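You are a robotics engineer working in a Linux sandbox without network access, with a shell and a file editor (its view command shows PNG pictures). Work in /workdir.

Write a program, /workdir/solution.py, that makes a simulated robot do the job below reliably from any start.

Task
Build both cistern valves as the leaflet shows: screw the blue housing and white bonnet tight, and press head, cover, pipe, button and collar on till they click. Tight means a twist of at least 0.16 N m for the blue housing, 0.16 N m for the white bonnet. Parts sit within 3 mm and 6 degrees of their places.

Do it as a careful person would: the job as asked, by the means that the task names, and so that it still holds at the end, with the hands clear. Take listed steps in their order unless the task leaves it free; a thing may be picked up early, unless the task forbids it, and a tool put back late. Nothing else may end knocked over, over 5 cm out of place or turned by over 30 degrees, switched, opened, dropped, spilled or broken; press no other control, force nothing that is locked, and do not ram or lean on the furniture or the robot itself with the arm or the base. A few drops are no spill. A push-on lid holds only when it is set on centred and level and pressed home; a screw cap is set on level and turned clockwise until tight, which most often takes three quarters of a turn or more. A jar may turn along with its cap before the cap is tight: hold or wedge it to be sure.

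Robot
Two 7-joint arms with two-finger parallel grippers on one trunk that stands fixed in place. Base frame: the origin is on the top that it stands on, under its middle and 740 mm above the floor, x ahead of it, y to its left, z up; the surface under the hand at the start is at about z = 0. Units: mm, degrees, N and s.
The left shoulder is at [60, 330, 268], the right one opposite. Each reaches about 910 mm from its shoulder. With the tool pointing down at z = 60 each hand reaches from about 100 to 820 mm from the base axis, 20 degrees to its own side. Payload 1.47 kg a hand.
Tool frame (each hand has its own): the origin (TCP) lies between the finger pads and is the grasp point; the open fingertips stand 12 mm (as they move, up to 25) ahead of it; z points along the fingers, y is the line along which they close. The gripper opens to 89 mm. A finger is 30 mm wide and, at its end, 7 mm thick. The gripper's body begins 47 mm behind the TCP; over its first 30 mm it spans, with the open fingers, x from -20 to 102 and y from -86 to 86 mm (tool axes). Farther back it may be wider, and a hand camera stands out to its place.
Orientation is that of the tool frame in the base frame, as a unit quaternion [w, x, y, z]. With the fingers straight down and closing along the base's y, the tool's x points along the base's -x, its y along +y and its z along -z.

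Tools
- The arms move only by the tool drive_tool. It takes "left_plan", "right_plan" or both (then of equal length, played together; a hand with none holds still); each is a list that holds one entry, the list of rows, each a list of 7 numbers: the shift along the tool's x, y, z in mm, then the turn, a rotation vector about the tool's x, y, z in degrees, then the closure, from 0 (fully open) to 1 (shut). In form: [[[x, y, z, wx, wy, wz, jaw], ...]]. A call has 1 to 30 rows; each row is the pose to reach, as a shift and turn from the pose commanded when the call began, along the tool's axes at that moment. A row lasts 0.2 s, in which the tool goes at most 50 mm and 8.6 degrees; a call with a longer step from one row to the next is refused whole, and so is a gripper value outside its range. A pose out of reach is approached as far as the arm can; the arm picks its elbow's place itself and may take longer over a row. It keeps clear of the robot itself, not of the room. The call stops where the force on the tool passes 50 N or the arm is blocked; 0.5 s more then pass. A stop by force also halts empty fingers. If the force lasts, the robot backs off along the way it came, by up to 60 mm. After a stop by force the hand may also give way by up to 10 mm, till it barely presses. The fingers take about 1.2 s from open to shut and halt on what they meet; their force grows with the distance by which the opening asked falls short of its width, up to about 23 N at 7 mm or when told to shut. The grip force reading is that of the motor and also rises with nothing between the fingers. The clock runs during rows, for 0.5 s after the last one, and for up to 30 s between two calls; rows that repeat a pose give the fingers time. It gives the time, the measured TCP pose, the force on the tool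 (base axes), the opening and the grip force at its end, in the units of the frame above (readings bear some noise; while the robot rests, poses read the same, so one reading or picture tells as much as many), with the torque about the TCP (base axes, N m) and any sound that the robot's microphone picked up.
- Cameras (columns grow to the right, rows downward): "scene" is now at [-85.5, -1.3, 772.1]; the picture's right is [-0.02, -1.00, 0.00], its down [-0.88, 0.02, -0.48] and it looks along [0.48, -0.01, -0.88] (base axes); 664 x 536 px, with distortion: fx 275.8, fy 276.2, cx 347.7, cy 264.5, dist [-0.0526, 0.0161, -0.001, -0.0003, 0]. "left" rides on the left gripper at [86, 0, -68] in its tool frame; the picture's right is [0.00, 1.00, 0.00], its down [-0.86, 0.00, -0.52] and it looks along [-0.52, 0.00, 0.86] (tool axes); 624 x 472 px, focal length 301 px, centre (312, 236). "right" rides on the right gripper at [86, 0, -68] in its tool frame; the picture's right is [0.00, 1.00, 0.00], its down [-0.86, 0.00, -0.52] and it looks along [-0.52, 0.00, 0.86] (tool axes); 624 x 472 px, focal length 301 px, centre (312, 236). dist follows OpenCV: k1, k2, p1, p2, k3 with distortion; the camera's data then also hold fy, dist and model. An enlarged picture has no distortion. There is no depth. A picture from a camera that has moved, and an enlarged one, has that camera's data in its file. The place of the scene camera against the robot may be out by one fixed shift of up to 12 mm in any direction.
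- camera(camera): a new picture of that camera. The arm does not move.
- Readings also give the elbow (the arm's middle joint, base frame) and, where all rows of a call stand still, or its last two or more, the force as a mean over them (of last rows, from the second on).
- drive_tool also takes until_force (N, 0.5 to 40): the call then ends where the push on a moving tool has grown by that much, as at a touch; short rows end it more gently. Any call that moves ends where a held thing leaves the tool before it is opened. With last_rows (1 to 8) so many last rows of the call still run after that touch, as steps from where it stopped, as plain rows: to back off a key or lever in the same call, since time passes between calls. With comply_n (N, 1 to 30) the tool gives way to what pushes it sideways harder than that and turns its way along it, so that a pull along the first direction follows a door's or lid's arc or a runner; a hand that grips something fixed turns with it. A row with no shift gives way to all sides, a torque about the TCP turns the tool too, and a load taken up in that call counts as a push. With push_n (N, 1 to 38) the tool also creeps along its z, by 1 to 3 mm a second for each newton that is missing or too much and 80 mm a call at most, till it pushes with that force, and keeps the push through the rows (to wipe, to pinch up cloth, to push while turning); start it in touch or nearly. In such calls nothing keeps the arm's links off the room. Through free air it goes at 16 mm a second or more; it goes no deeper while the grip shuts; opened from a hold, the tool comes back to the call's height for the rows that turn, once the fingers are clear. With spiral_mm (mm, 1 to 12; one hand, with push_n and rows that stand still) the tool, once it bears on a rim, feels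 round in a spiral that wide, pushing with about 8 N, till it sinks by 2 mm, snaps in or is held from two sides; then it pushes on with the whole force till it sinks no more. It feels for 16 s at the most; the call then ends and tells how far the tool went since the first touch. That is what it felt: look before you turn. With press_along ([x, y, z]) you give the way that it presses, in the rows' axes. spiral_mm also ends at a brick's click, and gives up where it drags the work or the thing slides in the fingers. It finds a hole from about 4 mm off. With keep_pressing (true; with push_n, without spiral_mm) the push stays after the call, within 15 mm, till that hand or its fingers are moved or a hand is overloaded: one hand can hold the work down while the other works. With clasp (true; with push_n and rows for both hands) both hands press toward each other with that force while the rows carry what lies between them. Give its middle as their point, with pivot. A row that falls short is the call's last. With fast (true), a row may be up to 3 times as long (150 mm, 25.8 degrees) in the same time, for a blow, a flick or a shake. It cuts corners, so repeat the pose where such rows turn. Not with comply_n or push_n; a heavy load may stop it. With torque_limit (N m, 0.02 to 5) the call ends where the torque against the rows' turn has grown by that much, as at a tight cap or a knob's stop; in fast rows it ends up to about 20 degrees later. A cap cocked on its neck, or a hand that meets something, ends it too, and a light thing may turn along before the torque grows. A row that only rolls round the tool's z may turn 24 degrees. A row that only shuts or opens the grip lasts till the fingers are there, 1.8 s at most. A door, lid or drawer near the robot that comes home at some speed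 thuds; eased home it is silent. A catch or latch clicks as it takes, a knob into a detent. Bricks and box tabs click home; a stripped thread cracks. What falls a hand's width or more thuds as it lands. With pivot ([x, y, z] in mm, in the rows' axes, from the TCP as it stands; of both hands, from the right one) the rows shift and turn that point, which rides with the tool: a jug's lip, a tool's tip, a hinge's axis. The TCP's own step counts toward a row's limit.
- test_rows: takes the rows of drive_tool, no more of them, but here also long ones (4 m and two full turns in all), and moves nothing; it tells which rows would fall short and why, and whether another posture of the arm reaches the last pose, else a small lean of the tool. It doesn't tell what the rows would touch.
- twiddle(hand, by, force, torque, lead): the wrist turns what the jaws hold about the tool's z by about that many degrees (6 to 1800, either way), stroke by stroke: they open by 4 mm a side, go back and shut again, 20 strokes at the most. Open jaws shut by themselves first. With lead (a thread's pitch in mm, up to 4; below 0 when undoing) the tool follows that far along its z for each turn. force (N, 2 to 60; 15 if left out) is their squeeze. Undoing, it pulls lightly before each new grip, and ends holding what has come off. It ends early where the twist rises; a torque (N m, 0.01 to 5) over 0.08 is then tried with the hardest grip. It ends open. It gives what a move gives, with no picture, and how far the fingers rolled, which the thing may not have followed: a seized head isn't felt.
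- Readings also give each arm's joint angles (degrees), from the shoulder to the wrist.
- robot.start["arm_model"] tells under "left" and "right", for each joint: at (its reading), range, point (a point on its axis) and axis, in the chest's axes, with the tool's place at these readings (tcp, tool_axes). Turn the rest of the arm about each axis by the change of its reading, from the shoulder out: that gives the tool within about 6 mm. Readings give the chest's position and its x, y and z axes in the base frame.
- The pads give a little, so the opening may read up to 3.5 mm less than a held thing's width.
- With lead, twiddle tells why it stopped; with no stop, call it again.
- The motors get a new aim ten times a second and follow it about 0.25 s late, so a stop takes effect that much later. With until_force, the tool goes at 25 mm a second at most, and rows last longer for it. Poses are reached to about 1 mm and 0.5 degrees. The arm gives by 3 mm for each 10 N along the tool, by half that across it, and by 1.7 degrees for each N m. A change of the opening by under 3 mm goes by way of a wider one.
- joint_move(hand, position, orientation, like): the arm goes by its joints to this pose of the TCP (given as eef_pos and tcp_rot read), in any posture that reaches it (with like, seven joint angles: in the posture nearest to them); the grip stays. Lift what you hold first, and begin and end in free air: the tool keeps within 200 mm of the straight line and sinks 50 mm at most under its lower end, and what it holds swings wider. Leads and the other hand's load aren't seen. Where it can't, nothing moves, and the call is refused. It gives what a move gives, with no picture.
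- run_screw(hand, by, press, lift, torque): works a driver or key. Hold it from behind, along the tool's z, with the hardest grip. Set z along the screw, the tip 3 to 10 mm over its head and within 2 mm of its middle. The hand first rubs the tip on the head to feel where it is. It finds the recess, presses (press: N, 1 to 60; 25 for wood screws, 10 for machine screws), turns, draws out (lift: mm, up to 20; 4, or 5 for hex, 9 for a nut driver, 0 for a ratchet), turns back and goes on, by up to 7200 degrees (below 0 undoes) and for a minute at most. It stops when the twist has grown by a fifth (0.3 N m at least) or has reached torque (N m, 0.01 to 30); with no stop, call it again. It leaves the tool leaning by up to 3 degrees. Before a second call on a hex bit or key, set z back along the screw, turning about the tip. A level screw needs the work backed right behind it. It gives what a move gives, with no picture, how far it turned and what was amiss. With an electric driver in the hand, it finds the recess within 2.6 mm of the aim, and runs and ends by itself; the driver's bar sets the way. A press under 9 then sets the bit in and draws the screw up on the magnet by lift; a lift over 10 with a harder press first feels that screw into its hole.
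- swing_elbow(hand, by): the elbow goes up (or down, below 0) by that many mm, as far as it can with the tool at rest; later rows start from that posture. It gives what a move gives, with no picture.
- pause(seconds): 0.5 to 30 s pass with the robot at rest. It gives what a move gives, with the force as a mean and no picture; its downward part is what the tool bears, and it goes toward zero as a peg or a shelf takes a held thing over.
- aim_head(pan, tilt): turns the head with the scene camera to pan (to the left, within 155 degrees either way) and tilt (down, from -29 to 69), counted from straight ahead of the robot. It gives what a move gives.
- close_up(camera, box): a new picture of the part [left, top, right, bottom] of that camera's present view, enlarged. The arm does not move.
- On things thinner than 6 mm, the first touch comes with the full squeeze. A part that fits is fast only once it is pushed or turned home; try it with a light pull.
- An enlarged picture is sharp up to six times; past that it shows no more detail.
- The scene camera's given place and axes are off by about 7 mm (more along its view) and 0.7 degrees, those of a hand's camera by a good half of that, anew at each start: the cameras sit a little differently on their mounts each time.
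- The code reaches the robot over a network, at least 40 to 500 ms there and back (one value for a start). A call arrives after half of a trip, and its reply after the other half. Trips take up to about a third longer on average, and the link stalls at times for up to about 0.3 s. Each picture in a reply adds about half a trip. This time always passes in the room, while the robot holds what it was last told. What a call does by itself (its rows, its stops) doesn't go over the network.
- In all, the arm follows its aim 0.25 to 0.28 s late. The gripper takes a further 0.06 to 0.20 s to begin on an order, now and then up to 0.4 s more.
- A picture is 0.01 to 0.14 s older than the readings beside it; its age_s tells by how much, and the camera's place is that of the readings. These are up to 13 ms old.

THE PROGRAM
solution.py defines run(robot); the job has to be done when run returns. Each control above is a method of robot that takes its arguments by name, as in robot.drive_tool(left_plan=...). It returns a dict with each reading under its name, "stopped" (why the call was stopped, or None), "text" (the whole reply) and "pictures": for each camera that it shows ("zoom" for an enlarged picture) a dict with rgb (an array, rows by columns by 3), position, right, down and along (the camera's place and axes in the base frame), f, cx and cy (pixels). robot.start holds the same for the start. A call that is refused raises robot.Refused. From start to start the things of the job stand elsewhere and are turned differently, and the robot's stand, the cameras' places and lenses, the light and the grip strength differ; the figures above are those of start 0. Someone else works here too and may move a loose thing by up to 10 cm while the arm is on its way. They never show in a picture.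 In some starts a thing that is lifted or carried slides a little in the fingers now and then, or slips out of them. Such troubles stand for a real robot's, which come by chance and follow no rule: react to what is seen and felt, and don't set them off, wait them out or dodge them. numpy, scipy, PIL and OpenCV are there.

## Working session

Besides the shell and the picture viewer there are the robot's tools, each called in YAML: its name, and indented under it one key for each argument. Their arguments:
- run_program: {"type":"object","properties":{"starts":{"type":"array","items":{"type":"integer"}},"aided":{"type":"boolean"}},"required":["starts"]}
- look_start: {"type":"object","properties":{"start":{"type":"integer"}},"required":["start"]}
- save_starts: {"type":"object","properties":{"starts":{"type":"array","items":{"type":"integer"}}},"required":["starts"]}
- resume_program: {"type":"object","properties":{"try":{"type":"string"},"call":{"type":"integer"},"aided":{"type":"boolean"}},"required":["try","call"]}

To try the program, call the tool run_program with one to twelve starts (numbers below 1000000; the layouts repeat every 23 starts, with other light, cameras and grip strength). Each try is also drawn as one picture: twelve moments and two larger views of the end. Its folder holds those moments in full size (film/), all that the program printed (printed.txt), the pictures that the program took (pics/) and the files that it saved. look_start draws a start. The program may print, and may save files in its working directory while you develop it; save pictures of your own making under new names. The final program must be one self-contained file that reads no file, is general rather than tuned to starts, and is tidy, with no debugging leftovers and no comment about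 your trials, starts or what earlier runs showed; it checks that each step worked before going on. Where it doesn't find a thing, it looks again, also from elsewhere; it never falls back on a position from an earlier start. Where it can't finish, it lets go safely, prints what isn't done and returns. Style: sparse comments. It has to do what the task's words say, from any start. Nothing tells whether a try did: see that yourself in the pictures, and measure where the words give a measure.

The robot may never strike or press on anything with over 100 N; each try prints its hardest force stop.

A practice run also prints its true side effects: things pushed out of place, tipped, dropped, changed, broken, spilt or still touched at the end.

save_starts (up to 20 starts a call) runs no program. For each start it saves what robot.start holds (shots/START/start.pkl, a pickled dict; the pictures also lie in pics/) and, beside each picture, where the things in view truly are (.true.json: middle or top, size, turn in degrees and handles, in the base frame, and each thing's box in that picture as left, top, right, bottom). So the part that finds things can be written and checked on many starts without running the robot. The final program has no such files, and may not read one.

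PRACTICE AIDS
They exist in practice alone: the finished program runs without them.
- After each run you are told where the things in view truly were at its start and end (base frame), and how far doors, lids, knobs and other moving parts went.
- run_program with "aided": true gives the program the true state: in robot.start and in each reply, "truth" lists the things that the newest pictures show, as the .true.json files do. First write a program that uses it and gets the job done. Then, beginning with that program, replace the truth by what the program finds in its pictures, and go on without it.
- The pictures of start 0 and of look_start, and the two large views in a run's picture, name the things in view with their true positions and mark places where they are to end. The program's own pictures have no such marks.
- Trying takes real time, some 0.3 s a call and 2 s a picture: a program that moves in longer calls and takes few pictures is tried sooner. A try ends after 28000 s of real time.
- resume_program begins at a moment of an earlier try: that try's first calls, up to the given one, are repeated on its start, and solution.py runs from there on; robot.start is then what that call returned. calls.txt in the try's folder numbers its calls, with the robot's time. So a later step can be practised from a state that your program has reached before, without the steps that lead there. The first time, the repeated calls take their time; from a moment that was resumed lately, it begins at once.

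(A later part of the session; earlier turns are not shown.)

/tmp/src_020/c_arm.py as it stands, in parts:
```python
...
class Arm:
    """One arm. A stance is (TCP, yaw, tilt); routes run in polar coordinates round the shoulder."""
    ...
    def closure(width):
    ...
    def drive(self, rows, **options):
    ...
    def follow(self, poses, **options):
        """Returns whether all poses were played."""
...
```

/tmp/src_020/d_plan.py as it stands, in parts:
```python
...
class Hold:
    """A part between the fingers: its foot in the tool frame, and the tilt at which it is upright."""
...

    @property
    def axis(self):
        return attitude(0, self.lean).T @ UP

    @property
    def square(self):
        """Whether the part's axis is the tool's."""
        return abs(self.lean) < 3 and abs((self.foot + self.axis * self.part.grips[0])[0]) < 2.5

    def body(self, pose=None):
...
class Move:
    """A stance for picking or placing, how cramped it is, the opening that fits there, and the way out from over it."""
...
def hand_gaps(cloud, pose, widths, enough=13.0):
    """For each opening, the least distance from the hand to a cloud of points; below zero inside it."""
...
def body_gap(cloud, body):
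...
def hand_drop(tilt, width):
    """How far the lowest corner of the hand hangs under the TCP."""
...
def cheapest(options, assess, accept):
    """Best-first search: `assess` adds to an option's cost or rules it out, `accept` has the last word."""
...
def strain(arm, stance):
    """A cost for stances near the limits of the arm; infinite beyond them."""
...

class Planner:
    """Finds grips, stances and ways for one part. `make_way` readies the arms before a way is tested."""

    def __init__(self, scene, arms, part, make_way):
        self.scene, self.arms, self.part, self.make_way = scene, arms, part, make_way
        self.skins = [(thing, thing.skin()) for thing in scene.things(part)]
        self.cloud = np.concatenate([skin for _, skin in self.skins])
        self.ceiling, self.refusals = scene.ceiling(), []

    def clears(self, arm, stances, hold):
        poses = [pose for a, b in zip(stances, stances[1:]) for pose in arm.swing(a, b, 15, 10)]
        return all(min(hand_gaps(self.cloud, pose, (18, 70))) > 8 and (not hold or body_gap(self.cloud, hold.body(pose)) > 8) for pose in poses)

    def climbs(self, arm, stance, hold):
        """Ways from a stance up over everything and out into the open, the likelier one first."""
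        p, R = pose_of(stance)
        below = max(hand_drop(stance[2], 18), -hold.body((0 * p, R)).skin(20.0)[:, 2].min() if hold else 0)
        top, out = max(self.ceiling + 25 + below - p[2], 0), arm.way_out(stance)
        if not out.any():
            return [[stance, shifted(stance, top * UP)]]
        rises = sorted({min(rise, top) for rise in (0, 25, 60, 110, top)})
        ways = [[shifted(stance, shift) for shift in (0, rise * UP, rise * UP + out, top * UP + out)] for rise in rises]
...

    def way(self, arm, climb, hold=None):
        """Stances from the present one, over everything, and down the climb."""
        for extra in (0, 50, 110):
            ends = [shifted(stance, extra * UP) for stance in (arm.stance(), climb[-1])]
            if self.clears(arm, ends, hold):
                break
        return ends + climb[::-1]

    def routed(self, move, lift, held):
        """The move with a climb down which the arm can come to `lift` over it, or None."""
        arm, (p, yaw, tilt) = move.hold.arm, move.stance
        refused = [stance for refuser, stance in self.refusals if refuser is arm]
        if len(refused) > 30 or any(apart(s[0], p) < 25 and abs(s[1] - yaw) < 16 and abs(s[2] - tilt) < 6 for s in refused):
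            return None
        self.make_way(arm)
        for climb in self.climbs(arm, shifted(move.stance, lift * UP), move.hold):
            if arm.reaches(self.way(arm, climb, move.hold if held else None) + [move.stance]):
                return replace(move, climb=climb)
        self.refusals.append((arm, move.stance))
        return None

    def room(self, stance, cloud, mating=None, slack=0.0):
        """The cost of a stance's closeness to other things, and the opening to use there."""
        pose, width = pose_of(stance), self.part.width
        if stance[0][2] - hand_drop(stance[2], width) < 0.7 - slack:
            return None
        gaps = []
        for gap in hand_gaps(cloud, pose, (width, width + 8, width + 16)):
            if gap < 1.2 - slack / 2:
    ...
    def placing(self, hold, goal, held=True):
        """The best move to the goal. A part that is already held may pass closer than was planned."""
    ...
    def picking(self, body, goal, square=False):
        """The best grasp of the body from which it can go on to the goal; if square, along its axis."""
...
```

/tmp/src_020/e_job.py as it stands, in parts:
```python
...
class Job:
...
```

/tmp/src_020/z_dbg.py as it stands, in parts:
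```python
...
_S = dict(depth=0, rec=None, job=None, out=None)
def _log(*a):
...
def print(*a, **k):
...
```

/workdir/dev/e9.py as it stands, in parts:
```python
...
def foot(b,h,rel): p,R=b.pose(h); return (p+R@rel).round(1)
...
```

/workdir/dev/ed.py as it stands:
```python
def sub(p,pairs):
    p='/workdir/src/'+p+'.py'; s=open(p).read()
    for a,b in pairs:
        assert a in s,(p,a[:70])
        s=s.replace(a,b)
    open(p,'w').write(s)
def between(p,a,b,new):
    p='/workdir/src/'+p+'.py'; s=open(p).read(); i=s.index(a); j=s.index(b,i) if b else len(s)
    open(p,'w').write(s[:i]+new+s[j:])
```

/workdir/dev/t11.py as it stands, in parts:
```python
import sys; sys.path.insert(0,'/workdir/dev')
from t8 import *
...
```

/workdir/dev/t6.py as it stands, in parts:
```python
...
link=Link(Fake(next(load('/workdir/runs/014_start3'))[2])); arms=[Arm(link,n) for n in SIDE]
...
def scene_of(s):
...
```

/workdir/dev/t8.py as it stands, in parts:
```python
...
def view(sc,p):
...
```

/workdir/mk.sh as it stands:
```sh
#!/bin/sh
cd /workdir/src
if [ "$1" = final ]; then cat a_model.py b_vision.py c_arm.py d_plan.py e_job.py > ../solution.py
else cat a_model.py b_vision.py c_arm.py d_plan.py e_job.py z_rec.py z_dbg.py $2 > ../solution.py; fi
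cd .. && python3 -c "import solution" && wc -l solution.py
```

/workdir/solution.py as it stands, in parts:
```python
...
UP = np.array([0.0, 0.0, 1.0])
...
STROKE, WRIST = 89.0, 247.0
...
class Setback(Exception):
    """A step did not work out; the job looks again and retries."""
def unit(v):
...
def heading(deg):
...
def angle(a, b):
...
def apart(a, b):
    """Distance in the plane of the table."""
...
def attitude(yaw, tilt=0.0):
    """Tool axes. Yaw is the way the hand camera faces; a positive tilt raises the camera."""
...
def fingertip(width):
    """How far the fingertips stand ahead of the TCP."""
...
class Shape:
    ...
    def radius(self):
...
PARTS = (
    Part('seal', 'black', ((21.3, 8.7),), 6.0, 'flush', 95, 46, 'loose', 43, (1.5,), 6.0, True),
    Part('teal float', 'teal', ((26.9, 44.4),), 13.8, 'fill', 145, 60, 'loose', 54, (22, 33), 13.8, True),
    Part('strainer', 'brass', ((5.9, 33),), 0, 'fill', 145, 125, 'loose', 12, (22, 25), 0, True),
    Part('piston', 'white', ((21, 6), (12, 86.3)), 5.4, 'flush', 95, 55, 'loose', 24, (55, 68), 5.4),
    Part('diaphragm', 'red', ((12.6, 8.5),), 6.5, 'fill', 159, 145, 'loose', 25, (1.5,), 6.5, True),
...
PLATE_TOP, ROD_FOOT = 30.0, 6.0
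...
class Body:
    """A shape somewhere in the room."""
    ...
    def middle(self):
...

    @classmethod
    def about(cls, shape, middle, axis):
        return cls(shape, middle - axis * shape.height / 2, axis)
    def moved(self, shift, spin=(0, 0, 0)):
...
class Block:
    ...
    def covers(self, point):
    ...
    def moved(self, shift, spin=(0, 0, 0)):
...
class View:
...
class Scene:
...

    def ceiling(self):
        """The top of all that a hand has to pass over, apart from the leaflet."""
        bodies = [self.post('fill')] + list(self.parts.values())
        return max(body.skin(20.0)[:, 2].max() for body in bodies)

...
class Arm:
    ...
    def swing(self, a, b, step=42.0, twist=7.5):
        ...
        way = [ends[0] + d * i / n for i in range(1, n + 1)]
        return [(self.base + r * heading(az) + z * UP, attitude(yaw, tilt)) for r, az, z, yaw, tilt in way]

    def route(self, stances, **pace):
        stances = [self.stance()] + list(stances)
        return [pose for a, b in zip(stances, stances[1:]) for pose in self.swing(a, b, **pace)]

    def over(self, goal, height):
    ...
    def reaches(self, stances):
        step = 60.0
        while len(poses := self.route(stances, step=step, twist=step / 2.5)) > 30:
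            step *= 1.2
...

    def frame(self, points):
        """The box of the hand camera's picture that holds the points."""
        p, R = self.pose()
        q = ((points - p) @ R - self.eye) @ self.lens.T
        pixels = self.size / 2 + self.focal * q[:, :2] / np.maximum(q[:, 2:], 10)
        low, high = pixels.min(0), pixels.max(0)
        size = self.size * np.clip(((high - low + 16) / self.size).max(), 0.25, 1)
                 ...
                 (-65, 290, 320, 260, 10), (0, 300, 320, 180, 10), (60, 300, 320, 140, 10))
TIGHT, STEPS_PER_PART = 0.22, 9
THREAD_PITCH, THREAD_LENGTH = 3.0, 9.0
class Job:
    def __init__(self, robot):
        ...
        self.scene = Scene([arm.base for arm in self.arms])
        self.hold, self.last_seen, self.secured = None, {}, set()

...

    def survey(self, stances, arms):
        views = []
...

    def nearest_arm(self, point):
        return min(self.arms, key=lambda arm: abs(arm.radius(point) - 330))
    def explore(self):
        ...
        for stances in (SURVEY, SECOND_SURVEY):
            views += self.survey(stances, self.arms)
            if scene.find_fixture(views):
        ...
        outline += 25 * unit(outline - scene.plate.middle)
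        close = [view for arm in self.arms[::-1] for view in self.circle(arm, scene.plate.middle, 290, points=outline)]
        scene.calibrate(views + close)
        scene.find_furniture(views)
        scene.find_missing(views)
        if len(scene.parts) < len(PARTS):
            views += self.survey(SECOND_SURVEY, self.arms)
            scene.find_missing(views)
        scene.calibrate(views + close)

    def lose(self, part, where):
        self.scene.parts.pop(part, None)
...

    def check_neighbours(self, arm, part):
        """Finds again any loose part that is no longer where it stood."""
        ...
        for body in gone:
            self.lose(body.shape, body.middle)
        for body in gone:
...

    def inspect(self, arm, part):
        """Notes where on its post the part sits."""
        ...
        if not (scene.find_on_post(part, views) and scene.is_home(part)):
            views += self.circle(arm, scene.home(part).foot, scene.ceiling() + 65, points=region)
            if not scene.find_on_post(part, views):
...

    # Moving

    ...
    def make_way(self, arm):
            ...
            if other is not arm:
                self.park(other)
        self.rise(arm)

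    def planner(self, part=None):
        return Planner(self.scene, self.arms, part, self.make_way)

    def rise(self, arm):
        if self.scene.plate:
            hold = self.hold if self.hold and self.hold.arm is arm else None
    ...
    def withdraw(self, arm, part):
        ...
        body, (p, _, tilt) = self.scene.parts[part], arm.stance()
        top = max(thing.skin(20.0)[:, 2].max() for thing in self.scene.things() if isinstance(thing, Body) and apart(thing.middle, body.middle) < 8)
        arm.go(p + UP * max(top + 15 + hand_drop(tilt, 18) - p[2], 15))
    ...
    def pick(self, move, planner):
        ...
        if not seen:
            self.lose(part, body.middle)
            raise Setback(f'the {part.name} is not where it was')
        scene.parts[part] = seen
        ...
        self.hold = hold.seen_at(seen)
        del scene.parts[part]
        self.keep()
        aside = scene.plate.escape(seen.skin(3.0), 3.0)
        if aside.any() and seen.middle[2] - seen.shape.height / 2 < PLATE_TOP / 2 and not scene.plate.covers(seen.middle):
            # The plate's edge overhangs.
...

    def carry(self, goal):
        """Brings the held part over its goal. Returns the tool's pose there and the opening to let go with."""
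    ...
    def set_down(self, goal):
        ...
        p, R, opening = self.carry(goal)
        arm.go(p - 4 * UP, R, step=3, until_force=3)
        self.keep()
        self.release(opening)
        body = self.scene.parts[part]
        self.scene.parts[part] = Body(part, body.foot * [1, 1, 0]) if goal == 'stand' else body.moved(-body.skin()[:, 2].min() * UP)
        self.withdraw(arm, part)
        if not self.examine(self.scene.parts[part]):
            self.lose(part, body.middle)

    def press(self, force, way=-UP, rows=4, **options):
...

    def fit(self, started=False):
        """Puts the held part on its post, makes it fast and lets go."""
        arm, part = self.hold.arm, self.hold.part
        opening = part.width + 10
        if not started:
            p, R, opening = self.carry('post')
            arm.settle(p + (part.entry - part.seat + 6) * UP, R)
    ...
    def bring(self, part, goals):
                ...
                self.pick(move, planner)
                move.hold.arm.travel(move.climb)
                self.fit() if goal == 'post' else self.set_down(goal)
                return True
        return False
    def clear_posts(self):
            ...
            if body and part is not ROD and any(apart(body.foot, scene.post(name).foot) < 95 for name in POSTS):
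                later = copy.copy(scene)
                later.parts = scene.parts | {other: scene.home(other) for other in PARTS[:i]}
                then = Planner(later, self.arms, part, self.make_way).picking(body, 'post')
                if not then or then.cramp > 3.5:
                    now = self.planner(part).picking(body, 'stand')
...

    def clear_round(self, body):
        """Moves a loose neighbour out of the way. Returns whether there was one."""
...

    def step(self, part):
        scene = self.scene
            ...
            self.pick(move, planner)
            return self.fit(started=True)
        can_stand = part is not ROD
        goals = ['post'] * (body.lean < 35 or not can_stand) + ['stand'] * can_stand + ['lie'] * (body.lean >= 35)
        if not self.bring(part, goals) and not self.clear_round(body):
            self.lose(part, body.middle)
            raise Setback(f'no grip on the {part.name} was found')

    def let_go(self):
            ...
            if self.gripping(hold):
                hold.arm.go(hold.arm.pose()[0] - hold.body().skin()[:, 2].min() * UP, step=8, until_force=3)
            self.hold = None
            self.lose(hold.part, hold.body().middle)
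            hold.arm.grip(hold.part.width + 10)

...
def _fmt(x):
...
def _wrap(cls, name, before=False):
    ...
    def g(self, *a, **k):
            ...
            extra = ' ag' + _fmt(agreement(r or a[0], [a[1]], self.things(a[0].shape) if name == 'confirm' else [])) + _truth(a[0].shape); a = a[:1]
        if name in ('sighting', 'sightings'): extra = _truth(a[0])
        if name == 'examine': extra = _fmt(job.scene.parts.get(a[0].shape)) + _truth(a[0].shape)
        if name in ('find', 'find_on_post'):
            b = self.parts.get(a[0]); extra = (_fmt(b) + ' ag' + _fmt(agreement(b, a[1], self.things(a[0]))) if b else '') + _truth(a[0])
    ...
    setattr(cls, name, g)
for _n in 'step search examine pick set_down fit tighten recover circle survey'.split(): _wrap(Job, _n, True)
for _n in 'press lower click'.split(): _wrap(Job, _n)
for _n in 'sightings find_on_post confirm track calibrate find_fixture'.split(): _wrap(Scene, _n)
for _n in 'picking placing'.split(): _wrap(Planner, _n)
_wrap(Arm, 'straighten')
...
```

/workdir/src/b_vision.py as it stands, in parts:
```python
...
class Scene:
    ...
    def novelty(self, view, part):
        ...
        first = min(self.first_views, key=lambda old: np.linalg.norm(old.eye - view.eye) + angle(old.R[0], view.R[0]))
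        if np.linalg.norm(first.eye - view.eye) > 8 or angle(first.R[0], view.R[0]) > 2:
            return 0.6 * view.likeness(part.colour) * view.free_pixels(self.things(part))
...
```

```bash
cd /workdir; grep -h 'find_on_post.*True' runs/020_*/log.txt | cut -c1-200; for r in runs/020_*; do grep -E '= picking.*(stand|lie) -> <|> set_down|< examine|PRINT Set|TRIAL|= track|= placing.*(stand|lie)' $r/log.txt | awk '/= placing/{pl=$0;next} /> set_down/{sd=1;print pk; next} /= picking/{pk=$0;next} sd&&/track/{print pl; print; next} sd&&/examine|PRINT/{print; sd=0}' ; done | sed -E 's/ +/ /g; s/refusals.*//; s/<move //; s/open .*//' | grep -vE 'picking <[a-z ]* \[[^]]*\] lean 0.0' | awk '/picking/{n++} {print}' | cut -c1-175 | grep -A3 picking | grep -v '^--' | sed -E 's/^ ?([0-9]+) [0-9.]+/\1/; s/= placing <hold [^>]*>/PL/; s/= track.*->/TR/' | cut -c1-150 | head -120
```

```text
159 = picking <head [320.1, 169.6, 29.4] lean 180.0> lie -> <hold left [5.9, 0.0, 1.9] -123.0> ([321.8, 174.1, 25.5] 69.93 57.00) 
168 PL lie -> <hold left [6.4, 0.0, 1.8] -122.7> ([525.1, 411.1, 33.4] 119.93 -32.70) 
170 TR None ag(0.80 0.03 1.00) TRUE [521.0, 419.0] z[9.0, 87.0] tilt 90 
183 < examine -> True <head [530.6, 408.0, 28.4] lean 90.0> TRUE [523.0, 421.0] z[-9.0, 66.0] tilt 90 (15s)
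185 = picking <head [530.6, 408.0, 28.4] lean 90.0> stand -> <hold left [13.2, 0.0, 24.3] -26.0> ([516.8, 431.9, 27.2] 119.90 64.00) 
194 PL stand -> <hold left [12.6, 0.0, 24.6] -25.9> ([429.7, 390.5, 27.7] 119.93 -25.94) 
196 TR None ag(0.82 0.41 1.00) TRUE [428.0, 389.0] z[19.0, 49.0] tilt 0 
209 < examine -> True <head [430.4, 389.6, 0.0] lean 0.0> TRUE [430.0, 390.0] z[0.0, 30.0] tilt 0 (24s)
107 = picking <pipe [232.7, -85.8, 14.5] lean 95.4> stand -> <hold left [7.4, 0.0, 43.8] -31.0> ([226.5, -43.6, 26.8] 98.35 64.37) 
116 PL stand -> <hold left [7.3, 0.0, 43.2] -31.1> ([492.8, 404.2, 40.8] 99.93 -31.10) 
118 TR None ag(0.74 0.30 0.83) TRUE [493.0, 423.0] z[17.0, 77.0] tilt 0 
131 < examine -> True <pipe [489.6, 418.9, 0.0] lean 0.0> TRUE [490.0, 419.0] z[0.0, 60.0] tilt 0 (11s)
107 = picking <pipe [232.7, -85.8, 14.5] lean 95.4> stand -> <hold left [7.4, 0.0, 43.8] -31.0> ([226.5, -43.6, 26.8] 98.35 64.37) 
174 PL lie -> <hold left [-14.5, 0.0, 24.1] 89.8> ([189.2, 24.5, 27.9] 39.93 -0.18) 
176 TR None ag(0.80 0.66 1.00) TRUE [166.0, 1.0] z[18.0, 29.0] tilt 90 
190 < examine -> True <rod [119.8, -32.4, 3.9] lean 90.0> TRUE [160.0, 2.0] z[-2.0, 10.0] tilt 90 (13s)
273 = picking <spring [228.9, 369.0, 7.7] lean 90.0> lie -> <hold left [9.9, 0.0, 27.8] -70.0> ([239.5, 353.4, 30.4] 304.09 20.00) 
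283 PL lie -> <hold left [9.6, 0.0, 28.5] -70.1> ([404.1, -52.9, 31.2] 59.93 19.94) 
286 TR None ag(0.65 0.42 1.00) TRUE [402.0, -59.0] z[21.0, 37.0] tilt 90 
302 < examine -> True <spring [394.4, -68.9, 7.7] lean 90.0> TRUE [399.0, -59.0] z[0.0, 16.0] tilt 90 (22s)
317 = picking <spring [394.4, -68.4, 7.7] lean 90.0> stand -> <hold left [-1.2, 0.0, 37.2] -33.0> ([409.4, -41.8, 29.0] 60.55 57.00) 
326 PL stand -> <hold left [-1.7, 0.0, 37.3] -33.1> ([389.1, -48.9, 30.3] 59.93 -33.06) 
328 TR None ag(0.69 0.55 1.00) TRUE [403.0, -29.0] z[17.0, 39.0] tilt 180 
343 < examine -> True <spring [399.4, -31.3, 0.0] lean 0.0> TRUE [399.0, -31.0] z[0.0, 22.0] tilt 180 (21s)
1251 = picking <strainer [321.2, 59.3, 5.9] lean 90.0> stand -> <hold right [1.6, 0.0, 41.5] -33.0> ([328.3, 24.4, 27.2] -78.61 57.00) 
1260 PL stand -> <hold right [1.5, 0.0, 42.3] -32.8> ([332.6, -99.6, 36.4] -70.07 -32.78) 
1262 TR None ag(0.77 0.35 1.00) TRUE [340.0, -117.0] z[19.0, 54.0] tilt 3 
1275 < examine -> True <strainer [340.9, -119.5, 0.0] lean 0.0> TRUE [340.0, -119.0] z[0.0, 34.0] tilt 0 (14s)
1472 = picking <housing [356.2, 479.1, 28.6] lean 90.4> stand -> <hold left [-17.7, 0.0, 28.4] 57.0> ([325.8, 478.8, 42.6] 360.57 -33.41) 
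1482 PL stand -> <hold left [-18.7, 0.0, 28.3] 56.7> ([367.7, 433.2, 31.1] 99.93 56.69) 
1485 TR None ag(0.34 0.62 0.83) TRUE [371.0, 420.0] z[20.0, 139.0] tilt 1 
1498 < examine -> True <housing [371.0, 419.2, 0.0] lean 0.0> TRUE [371.0, 419.0] z[0.0, 118.0] tilt 0 (10s)
97 = picking <bonnet [132.8, -64.8, 21.1] lean 90.0> lie -> <hold right [30.1, 0.0, 11.9] -90.0> ([103.3, -59.2, 33.0] -190.81 0.00) 
107 PL lie -> <hold right [30.1, 0.0, 12.0] -89.9> ([517.4, -337.2, 33.0] -110.06 0.14) 
109 TR None ag(0.66 0.45 1.00) TRUE [522.0, -327.0] z[15.0, 69.0] tilt 89 
122 < examine -> True <bonnet [528.3, -306.4, 21.1] lean 90.0> TRUE [521.0, -328.0] z[-5.0, 48.0] tilt 90 (15s)
124 = picking <bonnet [528.3, -306.4, 21.1] lean 90.0> stand -> <hold right [13.5, 0.0, 32.7] -33.0> ([516.3, -339.0, 27.6] -110.16 57.00) 
133 PL stand -> <hold right [13.7, -0.0, 32.8] -33.0> ([523.2, -414.5, 35.0] -120.06 -33.03) 
135 TR None ag(0.64 0.31 1.00) TRUE [521.0, -419.0] z[20.0, 67.0] tilt 1 
148 < examine -> True <bonnet [519.0, -421.3, 0.0] lean 0.0> TRUE [519.0, -421.0] z[0.0, 46.0] tilt 0 (15s)
485 = picking <cover [395.1, -225.8, 18.9] lean 90.0> lie -> <hold right [8.5, 0.0, 12.3] 90.0> ([403.5, -227.2, 31.2] -9.18 0.00) 
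494 PL lie -> <hold right [8.6, 0.0, 11.7] 90.3> ([359.0, -433.0, 30.6] -130.06 0.33) 
496 TR None ag(0.64 0.24 1.00) TRUE [372.0, -416.0] z[10.0, 63.0] tilt 91 
509 < examine -> True <cover [363.4, -427.3, 18.9] lean 90.0> TRUE [369.0, -420.0] z[-8.0, 46.0] tilt 90 (11s)
511 = picking <cover [363.4, -427.3, 18.9] lean 90.0> stand -> <hold right [-18.0, 0.0, 25.1] 57.0> ([381.4, -404.9, 30.1] -128.76 -33.00) 
520 PL stand -> <hold right [-17.7, -0.0, 25.3] 57.3> ([396.0, -341.0, 28.6] -110.06 57.26) 
522 TR None ag(0.66 0.32 1.00) TRUE [404.0, -332.0] z[23.0, 42.0] tilt 1 
535 < examine -> True <cover [399.3, -330.1, 0.0] lean 0.0> TRUE [400.0, -330.0] z[0.0, 18.0] tilt 0 (12s)
652 = picking <button [346.0, 41.6, 14.7] lean 90.0> lie -> <hold right [3.1, 0.0, 15.7] 70.0> ([343.8, 42.7, 30.6] -27.57 -20.00) 
662 PL lie -> <hold right [3.2, -0.0, 15.4] 70.1> ([492.1, -245.8, 30.3] -70.06 -19.92) 
664 TR None ag(0.83 0.28 1.00) TRUE [491.0, -238.0] z[15.0, 52.0] tilt 89 
677 < examine -> True <button [490.2, -231.6, 14.7] lean 90.0> TRUE [489.0, -241.0] z[-3.0, 32.0] tilt 90 (10s)
710 = picking <button [486.0, -233.0, 14.7] lean 90.0> stand -> <hold right [6.4, 0.0, 33.7] -33.0> ([496.7, -262.9, 27.7] -70.32 57.00) 
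719 PL stand -> <hold right [6.5, 0.0, 33.7] -32.8> ([513.6, -258.9, 31.8] -60.06 -32.81) 
721 TR None ag(0.76 0.48 1.00) TRUE [520.0, -273.0] z[22.0, 40.0] tilt 179 
734 < examine -> True <button [518.3, -267.4, 16.8] lean 180.0> TRUE [519.0, -267.0] z[0.0, 18.0] tilt 180 (9s)
736 = picking <button [518.3, -267.4, 16.8] lean 180.0> lie -> <hold right [2.1, 0.0, 22.5] -123.0> ([505.4, -282.7, 27.3] -130.06 57.00) 
745 PL lie -> <hold right [1.6, -0.0, 23.0] -122.8> ([507.5, -255.0, 34.9] -50.06 -32.81) 
747 TR None ag(0.87 0.34 1.00) TRUE [519.0, -269.0] z[11.0, 52.0] tilt 90 
760 < examine -> True <button [513.7, -263.7, 14.7] lean 90.0> TRUE [519.0, -270.0] z[-6.0, 35.0] tilt 90 (9s)
794 = picking <strainer [143.3, -73.1, 5.9] lean 90.0> lie -> <hold right [5.0, 0.0, 22.1] -90.0> ([144.9, -77.7, 28.0] -71.23 0.00) 
803 PL lie -> <hold right [5.1, 0.0, 22.0] -90.2> ([347.4, -411.2, 27.9] -130.06 -0.21) 
805 TR None ag(0.54 0.38 1.00) TRUE [337.0, -422.0] z[19.0, 36.0] tilt 89 
818 < examine -> True <strainer [329.3, -432.3, 5.9] lean 90.0> TRUE [340.0, -420.0] z[-2.0, 14.0] tilt 90 (11s)
820 = picking <strainer [329.3, -432.3, 5.9] lean 90.0> stand -> <hold right [-12.5, 0.0, 37.4] 57.0> ([349.2, -408.6, 30.4] -129.98 -33.00) 
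829 PL stand -> <hold right [-13.3, 0.0, 37.9] 56.9> ([324.2, -438.7, 31.9] -130.06 56.88) 
831 TR None ag(0.72 0.47 1.00) TRUE [339.0, -420.0] z[17.0, 51.0] tilt 179 
844 < examine -> True <strainer [339.6, -419.4, 0.0] lean 0.0> TRUE [340.0, -420.0] z[0.0, 34.0] tilt 180 (8s)
1142 = picking <strainer [287.0, 187.1, 35.9] lean 90.0> lie -> <hold left [-16.5, 0.0, 24.1] 90.0> ([286.7, 170.6, 60.0] 88.70 0.00) 
1152 PRINT Setback: stopped in row 1 (left hand): the held thing left the tool; the commanded pose is now the measured one
1174 = picking <strainer [291.6, 195.1, 35.9] lean 90.0> lie -> <hold left [-16.5, 0.0, 24.1] 90.0> ([291.2, 178.6, 60.0] 88.47 0.00) 
1183 PL lie -> <hold left [-17.0, 0.0, 23.4] 90.2> ([430.1, 239.6, 29.3] 99.94 0.16) 
1185 TR None ag(0.77 0.31 1.00) TRUE [431.0, 238.0] z[23.0, 35.0] tilt 90 
1198 < examine -> True <strainer [429.3, 256.1, 5.9] lean 90.0> TRUE [432.0, 241.0] z[-1.0, 13.0] tilt 90 (14s)
1201 = picking <strainer [429.3, 256.1, 5.9] lean 90.0> stand -> <hold right [1.6, 0.0, 41.5] -33.0> ([435.3, 221.0, 27.2] -80.19 57.00) 
1211 PL stand -> <hold right [1.4, 0.0, 41.0] -33.1> ([180.9, -26.3, 35.1] -170.06 -33.12) 
1213 TR None ag(0.36 0.37 1.00) TRUE [159.0, -32.0] z[15.0, 50.0] tilt 1 
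1227 < examine -> True <strainer [160.8, -28.4, 0.0] lean 0.0> TRUE [160.0, -28.0] z[0.0, 34.0] tilt 0 (13s)
1260 = picking <pipe [385.7, -191.5, 14.5] lean 95.4> stand -> <hold right [7.4, 0.0, 43.8] -31.0> ([415.0, -222.5, 26.8] -46.64 64.37) 
1269 PL stand -> <hold right [7.6, -0.0, 43.9] -30.8> ([370.0, -224.1, 41.6] -90.06 -30.80) 
1271 TR None ag(0.72 0.27 0.81) TRUE [370.0, -238.0] z[19.0, 79.0] tilt 0 
1284 < examine -> True <pipe [370.2, -241.7, 0.0] lean 0.0> TRUE [370.0, -241.0] z[0.0, 60.0] tilt 0 (10s)
1336 = picking <housing [194.1, 470.2, 28.6] lean 90.4> lie -> <hold left [57.4, 0.0, -27.4] -123.0> ([131.1, 472.4, 36.4] 178.06 -32.59) 
1345 PL lie -> <hold left [57.4, 0.0, -26.8] -122.7> ([397.3, 423.2, 36.6] 129.94 -32.30) 
1347 TR None ag(0.67 0.76 0.97) TRUE [401.0, 422.0] z[9.0, 84.0] tilt 90 
1360 < examine -> True <housing [439.3, 377.1, 28.6] lean 90.4> TRUE [401.0, 422.0] z[-7.0, 64.0] tilt 90 (10s)
1362 = picking <housing [439.3, 377.1, 28.6] lean 90.4> stand -> <hold left [47.9, 0.0, 83.6] -33.0> ([377.1, 450.6, 33.3] 130.21 57.41) 
1371 PL stand -> <hold left [48.2, 0.0, 83.6] -32.9> ([402.5, 415.7, 96.4] 119.94 -32.88) 
1373 TR None ag(0.91 0.72 1.00) TRUE [401.0, 421.0] z[21.0, 140.0] tilt 1 
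1386 < examine -> True <housing [402.1, 419.1, 0.0] lean 0.0> TRUE [402.0, 419.0] z[0.0, 118.0] tilt 0 (9s)
238 = picking <strainer [337.1, -91.8, 5.9] lean 90.0> lie -> <hold right [16.5, 0.0, 22.1] -90.0> ([344.2, -106.7, 28.0] -64.40 0.00) 
247 PL lie -> <hold right [16.8, 0.0, 21.9] -90.0> ([280.1, -90.2, 27.8] -60.11 -0.04) 
249 TR None ag(0.60 0.29 1.00) TRUE [279.0, -90.0] z[16.0, 33.0] tilt 90 
262 < examine -> True <strainer [273.6, -76.7, 5.9] lean 90.0> TRUE [282.0, -92.0] z[-2.0, 15.0] tilt 90 (11s)
264 = picking <strainer [273.6, -76.7, 5.9] lean 90.0> stand -> <hold right [1.6, 0.0, 41.5] -33.0> ([291.4, -107.6, 27.2] -60.22 57.00) 
273 PL stand -> <hold right [1.3, -0.0, 42.3] -33.1> ([263.2, -75.8, 36.1] -40.11 -33.08) 
275 TR None ag(0.74 0.38 1.00) TRUE [278.0, -89.0] z[19.0, 53.0] tilt 180 
289 < examine -> True <strainer [281.2, -89.1, 0.0] lean 0.0> TRUE [281.0, -90.0] z[0.0, 34.0] tilt 180 (12s)
```

```bash
cd /workdir; cat > /tmp/e.py <<'EOF'
import sys; sys.path.insert(0,'/workdir/dev')
from ed import *
sub('b_vision',[("if np.linalg.norm(first.eye - view.eye) > 8 or angle(first.R[0], view.R[0]) > 2:",
 "if part not in self.first_parts or np.linalg.norm(first.eye - view.eye) > 8 or angle(first.R[0], view.R[0]) > 2:"),
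('''    def ceiling(self):''','''    def with_parts(self, parts):
        scene = copy.copy(self)
        scene.parts = parts
        return scene

    def ceiling(self):'''),
("return max(body.skin(20.0)[:, 2].max() for body in bodies)","return max(body.top for body in bodies)")])
sub('a_model',[('''    @classmethod
    def about(''','''    @property
    def top(self):
        slope = np.sin(np.radians(self.lean))
        return self.foot[2] + max(z * self.axis[2] + r * slope for r, *ends in self.shape.sections for z in ends)

    @classmethod
    def about(''')])
sub('c_arm',[("return [(self.base + r * heading(az) + z * UP, attitude(yaw, tilt)) for r, az, z, yaw, tilt in way]","return [(self.base + r * heading(az) + z * UP, yaw, tilt) for r, az, z, yaw, tilt in way]"),
('''    def route(self, stances, **pace):
        stances = [self.stance()] + list(stances)
        return [pose for a, b in zip(stances, stances[1:]) for pose in self.swing(a, b, **pace)]
''','''    def steps(self, stances, **pace):
        return [stance for a, b in zip(stances, stances[1:]) for stance in self.swing(a, b, **pace)]

    def route(self, stances, **pace):
        return [pose_of(stance) for stance in self.steps([self.stance(), *stances], **pace)]
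'''),
('''        step = 60.0
        while''','''        step, stances = 60.0, stances[::-1 - len(stances) // 24][::-1]
        while'''),
('''    def frame(self, points):
        """The box of the hand camera's picture that holds the points."""
        p, R = self.pose()
        q = ((points - p) @ R - self.eye) @ self.lens.T
        pixels = self.size / 2 + self.focal * q[:, :2] / np.maximum(q[:, 2:], 10)
''','''    def pixels(self, points, pose):
        q = ((points - pose[0]) @ pose[1] - self.eye) @ self.lens.T
        return self.size / 2 + self.focal * q[..., :2] / np.maximum(q[..., 2:], 10)

    def sees(self, point, stance):
        """Whether the point is well within the hand camera's picture and clear of the open fingers."""
        across, down = self.pixels(point, pose_of(stance)) / self.size
        return abs(across - 0.5) < (0.36 if down < 0.55 else 0.14) and 0.14 < down < 0.85

    def frame(self, points):
        """The box of the hand camera's picture that holds the points."""
        pixels = self.pixels(points, self.pose())
''')])
between('d_plan','class Planner:','    def climbs(','''class Planner:
    """Finds grips, stances and ways for one part.

    `make_way` readies the arms before a way is tested. Ways begin with the `departure`, if there is one."""

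    def __init__(self, scene, arms, part, make_way, departure=None):
        self.scene, self.arms, self.part, self.make_way, self.departure = scene, arms, part, make_way, departure
        self.skins = [(thing, thing.skin()) for thing in scene.things(part)]
        self.cloud = np.concatenate([skin for _, skin in self.skins])
        self.ceiling, self.refusals = scene.ceiling(), []

    def is_clear(self, stance, hold, margin=8.0):
        pose = pose_of(stance)
        if hold and body_gap(self.cloud, hold.body(pose)) < margin:
            return False
        return min(hand_gaps(self.cloud, pose, (18, 70), margin)) >= margin

    def clears(self, arm, stances, hold):
        return all(self.is_clear(stance, hold) for stance in arm.steps(stances, step=15, twist=10))

''')
sub('d_plan',[("-hold.body((0 * p, R)).skin(20.0)[:, 2].min() if hold else 0","-hold.body((0 * p, R)).bottom if hold else 0")])
between('d_plan','    def way(','    def routed(','''    def way(self, arm, climb, hold=None):
        """Stances from the present one, over everything, and down the climb."""
        start = self.departure or [arm.stance()]
        for extra in (0, 50, 110):
            ends = [shifted(stance, extra * UP) for stance in (start[-1], climb[-1])]
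            if self.clears(arm, ends, hold):
                break
        return start + ends + climb[::-1]

    def lowered(self, way, hold):
        """The way let down as far as the things along it allow, so that a part that slips has little height to fall."""
        stances, heights = hold.arm.steps([hold.arm.stance(), *way], step=25), []
        for stance in stances:
            z = stance[0][2]
            room, drop = min(hold.body(pose_of(stance)).bottom, z - hand_drop(stance[2], hold.part.width)) - 14, 0
            while drop + 12 < room and self.is_clear(shifted(stance, -(drop + 12) * UP), hold, 14.0):
                drop += 12
            heights.append(z - drop)
        heights[-1] = stances[-1][0][2]
        heights = np.minimum(np.maximum.accumulate(heights), np.maximum.accumulate(heights[::-1])[::-1])
        low = []
        for i, (p, yaw, tilt) in enumerate(stances):
            stance = np.array([p[0], p[1], min(heights[max(i - 1, 0):i + 2].max(), p[2])]), yaw, tilt
            if not low or np.linalg.norm(stance[0] - low[-1][0]) + abs(yaw - low[-1][1]) + abs(tilt - low[-1][2]) > 12:
                low.append(stance)
        return low + stances[-1:]

''')
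open('/workdir/src/d_plan.py','a').write('''
    def dragging(self, body):
        """The stroke of the shut fingers on the part's top that takes it farthest into the open: (move, stroke)."""
        skin, cloud = body.skin(2.0), self.cloud[apart(self.cloud, body.middle) < 340]
        touch = skin[skin[:, 2] > body.top - 1.5].mean(0) * [1, 1, 0] + (body.top + fingertip(0)) * UP
        walls, along = cloud[cloud[:, 2] > body.bottom + 3], unit(body.axis * [1, 1, 0])
        before, options = body_gap(walls, body), []
        for way in np.degrees(np.arctan2(along[1], along[0])) + np.arange(0, 360, 30):
            for offset in (-10, -4, 2, 8):
                stroke = 2 * (14 - offset) * heading(way)
                # A part that rolls goes half as far as the fingers.
                shift = (stroke + along * (stroke @ along)) / 2 if 45 < body.lean < 135 else stroke
                halfway, after = (body_gap(walls, body.moved(share * shift)) for share in (0.5, 1))
                if halfway > before - 1 and after > before + 4:
                    for arm in self.arms:
                        for half in (0, 180):
                            p = touch + offset * heading(way)
                            stance = p, arm.yaw_at(p, arm.side * (way + half - arm.bearing(p)) % 360), 0.0
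                            if 8 < arm.side * (stance[1] - arm.bearing(p)) < 345 and (effort := strain(arm, stance)) < np.inf:
                                options.append((effort - min(after, 30) / 3, (arm, stance, stroke)))

        def assess(option):
            arm, stance, stroke = option
            gap = min(next(hand_gaps(cloud, pose_of(shifted(stance, share * stroke)), [0])) for share in (0, 0.5, 1))
            if gap > 1.2:
                return max(0, 4 - gap), (Move(Hold(arm, self.part, np.zeros(3), 0.0), stance, 0, 0), stroke)

        def accept(option):
            return (move := self.routed(option[0], 20, held=False)) and (move, option[1])

        self.refusals = []
        return cheapest(options, assess, accept)
''')
between('e_job','    def survey(','    def nearest_arm','''    def survey(self, stances):
        views = []
        for arm in self.arms:
            self.make_way(arm)
            for stance in stances:
                way = arm.over(arm.polar(*stance), 320)
                if arm.reaches(way):
                    arm.travel(way, STROKE)
                    views.append(self.look(arm))
        return views

    def circle(self, arm, spot, height, points, beyond=-25):
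        """Pictures of the points round a spot, from three sides."""
        self.make_way(arm)
        views = []
        for rolls in sorted(((30, 60, 10), (140, 110, 170), (250, 220, 285, 320)), reverse=arm.read('joint angles')[6] > -40):
            for roll in rolls:
                yaw = arm.yaw_at(spot, roll)
                p = spot * [1, 1, 0] + beyond * heading(yaw) + height * UP
                p += heading(arm.bearing(p)) * (np.clip(arm.radius(p), 260, 600) - arm.radius(p))
                way = arm.over((p + arm.way_out((p, yaw, 0)), yaw, 0), height)
                if arm.sees(points.mean(0), way[-1]) and arm.reaches(way):
                    arm.travel(way, STROKE)
                    views.append(self.look(arm, points))
                    break
        return views

''')
sub('e_job',[("self.survey(stances, self.arms)","self.survey(stances)"),("self.survey(SECOND_SURVEY, self.arms)","self.survey(SECOND_SURVEY)"),
("290, points=outline)","290, outline)"),("scene.ceiling() + 65, points=region)","scene.ceiling() + 65, region)"),
('''            scene.find_missing(views)
        scene.calibrate(views + close)
''','''            scene.find_missing(views)
        scene.calibrate(views + close)
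        scene.remember(views)
''')])
between('e_job','    def lose(','    def check_neighbours','''    def examine(self, part, place):
        """Takes close pictures of a place from all sides. Returns whether they show the part."""
        scene, views = self.scene, []
        region = place + (part.span + 22) * np.r_[np.eye(3), -np.eye(3)]
        scene.parts.pop(part, None)
        for arm in sorted(self.arms, key=lambda arm: arm is not self.nearest_arm(place)):
            views += self.circle(arm, place, scene.ceiling() + 50, region, beyond=50)
            if seen := scene.pose_near(part, place, views):
                scene.parts[part] = seen
            if seen or sum(view.shows(place[None], scene.things())[0] for view in views) > 2:
                break
        return part in scene.parts

    def search(self, part):
        """Looks for a part on its post and all over the table."""
        scene, examined = self.scene, []
        for stances in (SURVEY, SECOND_SURVEY):
            views = self.survey(stances)
            if scene.find_on_post(part, views):
                self.inspect(self.nearest_arm(scene.home(part).foot), part, at_hand=False)
            for place in scene.sightings(part, views)[:4]:
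                if part not in scene.parts and all(apart(place, other) > 12 for other in examined):
                    examined.append(place)
                    self.examine(part, place)
            if part in scene.parts:
                return
        raise Setback(f'the {part.name} was not found')

''')
between('e_job','    def inspect(','    # Moving','''    def inspect(self, arm, part, at_hand=True):
        """Notes where on its post the part sits, if it is there."""
        scene = self.scene
        region = np.concatenate([scene.home(part, z).skin(15.0) for z in (part.seat - 10, part.seat + 25)])
        region += 10 * unit((region - scene.home(part).foot) * [1, 1, 0])
        views = [self.look(arm, region)] if at_hand else []
        if not (views and scene.find_on_post(part, views) and scene.is_home(part)):
            views += self.circle(arm, scene.home(part).foot, scene.ceiling() + 65, region)
            if not (views and scene.find_on_post(part, views)):
                scene.parts.pop(part, None)

''')
sub('e_job',[("self.lose(body.shape, body.middle)","del scene.parts[body.shape]"),
("self.lose(part, body.middle)\n            raise Setback(f'the {part.name} is not where","del scene.parts[part]\n            raise Setback(f'the {part.name} is not where"),
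("            self.lose(hold.part, hold.body().middle)\n",""),
("self.hold, self.last_seen, self.secured = None, {}, set()","self.hold, self.secured = None, set()"),
('''        if not self.examine(self.scene.parts[part]):
            self.lose(part, body.middle)
''','''        self.examine(part, body.middle)
'''),
('''        body = self.scene.parts[part]
        self.scene.parts[part] = Body(part, body.foot * [1, 1, 0]) if goal == 'stand' else body.moved(-body.skin()[:, 2].min() * UP)
''','''        body = self.scene.parts[part]
'''),
('''                self.park(other)
        self.rise(arm)

    def planner(self, part=None):
        return Planner(self.scene, self.arms, part, self.make_way)
''','''                self.park(other)
        if not self.hold:
            self.rise(arm)

    def planner(self, part, departure=None, parts=None):
        scene = self.scene if parts is None else self.scene.with_parts(parts)
        return Planner(scene, self.arms, part, self.make_way, departure)
'''),
("top = max(thing.skin(20.0)[:, 2].max() for thing","top = max(thing.top for thing"),
("hold.arm.pose()[0] - hold.body().skin()[:, 2].min() * UP","hold.arm.pose()[0] - hold.body().bottom * UP"),
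("if aside.any() and seen.middle[2] - seen.shape.height / 2 < PLATE_TOP / 2 and not scene.plate.covers(seen.middle):","if aside.any() and seen.bottom < PLATE_TOP / 2 and not scene.plate.covers(seen.middle):"),
])
between('e_job','    def carry(','        arm.go(p - 4 * UP','''    def carry(self, goal, climb):
        """Brings the held part over its goal. Returns the tool's pose there and the opening to let go with."""
        arm = self.hold.arm
        here = arm.pose()[0]
        departure = [shifted(stance, (here - climb[0][0]) * [1, 1, 0]) for stance in climb]
        planner = self.planner(self.hold.part, departure)
        move = planner.placing(self.hold, goal)
        if not move:
            raise Setback(f'the {self.hold.part.name} cannot be put down from this grip')
        way = planner.way(arm, move.climb, self.hold)
        low = planner.lowered(way, self.hold)
        arm.travel(low if arm.reaches(low) else way)
        self.check_hold()
        return *move.pose(self.hold), move.opening

    def set_down(self, goal, climb):
        arm, part = self.hold.arm, self.hold.part
        p, R, opening = self.carry(goal, climb)
''')
sub('e_job',[('''    def fit(self, started=False):
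        """Puts the held part on its post, makes it fast and lets go."""''','''    def fit(self, climb=None):
        """Puts the held part on its post (it is there already if no climb is given), makes it fast and lets go."""'''),
('''        if not started:
            p, R, opening = self.carry('post')''','''        if climb:
            p, R, opening = self.carry('post', climb)'''),
("return self.fit(started=True)","return self.fit()"),
('''                move.hold.arm.travel(move.climb)
                self.fit() if goal == 'post' else self.set_down(goal)''','''                self.fit(move.climb) if goal == 'post' else self.set_down(goal, move.climb)'''),
('''                    self.set_down(goal)
''','''                    self.rise(hold.arm)
                    self.set_down(goal, [hold.arm.stance()])
'''),
('''                later = copy.copy(scene)
                later.parts = scene.parts | {other: scene.home(other) for other in PARTS[:i]}
                then = Planner(later, self.arms, part, self.make_way).picking(body, 'post')
''','''                built = {other: scene.home(other) for other in PARTS[:i]}
                then = self.planner(part, parts=scene.parts | built).picking(body, 'post')
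'''),
("TIGHT, STEPS_PER_PART = 0.22, 9","TIGHT, STEPS_PER_PART = 0.22, 16")])
between('e_job','    def clear_round(','    def step(','''    def clear_round(self, body, goals):
        """Moves a loose neighbour that blocks the grip on a part. Returns whether there was one."""
        parts = self.scene.parts
        for other in sorted(parts.values(), key=lambda other: apart(other.middle, body.middle))[1:4]:
            if other.bottom < 2 and other.lean < 4:
                planner = self.planner(body.shape, parts={part: rest for part, rest in parts.items() if rest is not other})
                if any(planner.picking(body, goal) for goal in goals) and self.bring(other.shape, ['stand']):
                    return True
        return False

    def drag(self, body):
        """Draws a part that offers no grip into the open. Returns whether there was a way to."""
        part, planner = body.shape, self.planner(body.shape)
        if apart(body.middle, self.scene.home(part).foot) < 10 or not (plan := planner.dragging(body)):
            return False
        move, stroke = plan
        arm, (p, R) = move.hold.arm, pose_of(move.stance)
        arm.travel(planner.way(arm, move.climb), 0)
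        arm.go(p - 5 * UP, R, step=4, until_force=3)
        arm.go(arm.pose()[0] + stroke, step=4, push_n=3)
        arm.go(arm.pose()[0] + 30 * UP)
        self.examine(part, body.middle + 0.6 * stroke)
        return True

''')
sub('e_job',[('''        if not self.bring(part, goals) and not self.clear_round(body):
            self.lose(part, body.middle)
''','''        if not (self.bring(part, goals) or self.clear_round(body, goals) or self.drag(body)):
            del scene.parts[part]
''')])
sub('z_dbg',[("if name in ('sighting', 'sightings'): extra = _truth(a[0])","if name in ('pose_near', 'sightings'): extra = _truth(a[0]) + (_fmt(r[:4]) if name == 'sightings' else '')"),
("if name == 'examine': extra = _fmt(job.scene.parts.get(a[0].shape)) + _truth(a[0].shape)","if name == 'examine': extra = _fmt(job.scene.parts.get(a[0])) + _truth(a[0])\n        if name == 'lowered': extra = str([round(a[1].body(pose_of(s)).bottom) for s in r]); a = ()"),
("if name in ('find', 'find_on_post'):","if name in ('find_standing', 'find_on_post'):"),
("'step search examine pick","'step search examine drag pick"),("'sightings find_on_post","'find_standing sightings find_on_post"),("'picking placing'","'picking placing dragging lowered'")])
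EOF
python3 /tmp/e.py; grep -n 'lose(\|last_seen' src/[a-e]*.py; ./mk.sh dev; python3 -m pyflakes solution.py 2>/dev/null | head
```

```text
1934 solution.py
```

```bash
cd /workdir; cat > src/x_drop.py <<'EOF'


_carry, _travel, _search = Job.carry, Arm.travel, Job.search
_D = dict(rng=None, armed=False, done=set(), lost=0, rate=0.4)
def _carry2(job, goal, climb):
    if _D['rng'] is None: _D['rng'] = np.random.default_rng(int(abs(job.scene.plate.middle[1]) * 1000) + int(abs(job.link.robot.start['left_eef_pos'][0]) * 10))
    part = job.hold.part
    _D['armed'] = part not in _D['done'] and _D['rng'].random() < _D['rate']; _D['done'].add(part)
    return _carry(job, goal, climb)
def _travel2(arm, stances, width=None):
    job = _S['job']
    if not (_D['armed'] and job.hold and job.hold.arm is arm): return _travel(arm, stances, width)
    _D['armed'] = False; poses = arm.route(stances); k = int(_D['rng'].integers(0, len(poses))); hold = job.hold
    first = max(k - 8, 0)
    if first: arm.follow(poses[:first])
    rows = arm.rows(poses[first:k + 2]); jaw = arm.closure(min(hold.part.width + 12, 89))
    for row in rows[max(k - first - 1, 0):]: row[6] = jaw
    arm.drive(rows + [rows[-1]] * 2); arm.jaw = jaw
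    _log('DROPPED', hold.part.name, f'{k}/{len(poses)} at', _fmt(hold.body(poses[k])))
    raise Setback('dropped')
def _search2(job, part):
    try: _search(job, part)
    except Setback:
        _D['lost'] += 1
        if _D['lost'] > 1: raise SystemError('lost for good')
        raise
Job.carry, Arm.travel, Job.search = _carry2, _travel2, _search2
_S['cap'] = 2700
EOF
./mk.sh dev x_drop.py; cat > /tmp/d3.py <<'EOF'
import sys; sys.path.insert(0,'/workdir/dev')
from t6 import *
for s in (0,12):
    sc=scene_of(s)
    for p in PARTS:
        if p in sc.parts:
            pl=Planner(sc,arms,p,lambda a:0); m=pl.picking(sc.parts[p],'post'); arm=m.hold.arm
            arm.stance=lambda:m.stance; del sc.parts[p]
            pl=Planner(sc,arms,p,lambda a:0,m.climb); n=pl.placing(m.hold,'post'); t=time.time(); w=pl.way(arm,n.climb,m.hold); low=pl.lowered(w,m.hold)
            print(p.name,[round(m.hold.body(pose_of(x)).bottom) for x in low],len(arm.steps([m.stance]+low)),len(arm.steps([m.stance]+w)),round(time.time()-t,1)); del arm.stance
        sc.parts[p]=sc.home(p)
EOF
python3 /tmp/d3.py
```

```text
1962 solution.py
seal [17, 35, 56, 56, 61, 109, 109, 109, 115, 115] 10 13 0.2
teal float [20, 26, 26, 26, 26, 49, 73, 73, 73, 73, 169, 169, 169, 169, 169, 165] 18 19 0.2
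strainer [17, 37, 49, 73, 133, 133, 169, 169, 169, 165] 12 11 0.2
piston [23, 23, 23, 39, 39, 39, 51, 51, 75, 111, 111, 112, 115] 14 15 0.2
diaphragm [17, 63, 111, 171, 183, 183, 183, 179] 11 9 0.1
yellow float [17, 26, 27, 63, 63, 63, 159, 159, 159, 162, 162] 12 12 0.2
bonnet [17, 25, 39, 39, 39, 39, 111, 111, 111, 171, 183, 183, 183, 179] 16 15 0.2
housing [24, 25, 25, 25, 25, 25, 25, 25, 25, 25, 47, 47, 71, 167, 167, 167, 167, 162] 20 21 0.3
cover [17, 35, 59, 83, 119, 143, 143, 143, 143, 191, 191, 203, 203, 203, 203, 203, 203, 203, 203, 203, 199] 22 22 0.1
head [19, 26, 26, 79, 151, 163, 163, 163, 163, 165, 168] 13 12 0.2
pipe [20, 79, 127, 127, 127, 127, 127, 127, 151, 151, 138, 114, 90, 66, 66] 16 15 0.2
rod [24, 43, 55, 67, 79, 79, 175, 187, 187, 190, 190] 12 11 0.2
spring [17, 35, 119, 155, 191, 215, 227, 227, 227, 222] 11 11 0.1
button [17, 95, 131, 167, 215, 227, 227, 227, 222] 13 13 0.2
collar [17, 26, 26, 26, 26, 26, 26, 26, 26, 26, 67, 115, 115, 235, 235, 235, 235, 230] 22 17 0.4
seal [17, 25, 37, 49, 49, 49, 85, 85, 85, 85, 85, 85, 85, 109, 121, 121, 121, 115, 115, 115, 115, 115, 115, 115] 23 28 0.3
teal float [20, 26, 26, 26, 26, 26, 26, 26, 26, 26, 37, 37, 37, 97, 97, 97, 97, 169, 169, 169, 169, 165] 24 24 0.3
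strainer [17, 49, 61, 133, 169, 169, 169, 165] 9 10 0.1
piston [23, 46, 57, 75, 111, 111, 112, 115] 8 11 0.1
diaphragm [17, 35, 51, 123, 123, 123, 171, 183, 183, 183, 179] 13 10 0.1
yellow float [17, 26, 26, 26, 26, 75, 75, 87, 123, 135, 159, 159, 159, 162, 162] 15 17 0.2
bonnet [17, 25, 25, 39, 39, 51, 75, 75, 171, 183, 183, 183, 179] 15 14 0.3
housing [24, 47, 47, 47, 167, 167, 167, 167, 162] 11 11 0.1
cover [17, 47, 83, 179, 191, 203, 203, 203, 199] 12 10 0.1
head [19, 26, 26, 31, 67, 67, 91, 163, 163, 163, 165, 168] 13 13 0.2
pipe [20, 91, 115, 151, 163, 163, 163, 163, 151, 138, 114, 90, 66, 66] 14 14 0.2
rod [24, 43, 55, 67, 79, 103, 103, 187, 187, 190, 190] 12 11 0.2
spring [17, 35, 59, 83, 107, 179, 227, 227, 227, 222] 12 10 0.1
button [17, 23, 23, 23, 23, 47, 107, 167, 191, 227, 227, 227, 222] 15 14 0.3
collar [17, 26, 26, 26, 26, 26, 26, 26, 26, 26, 26, 26, 26, 67, 115, 115, 235, 235, 235, 235, 230] 25 19 0.5
```

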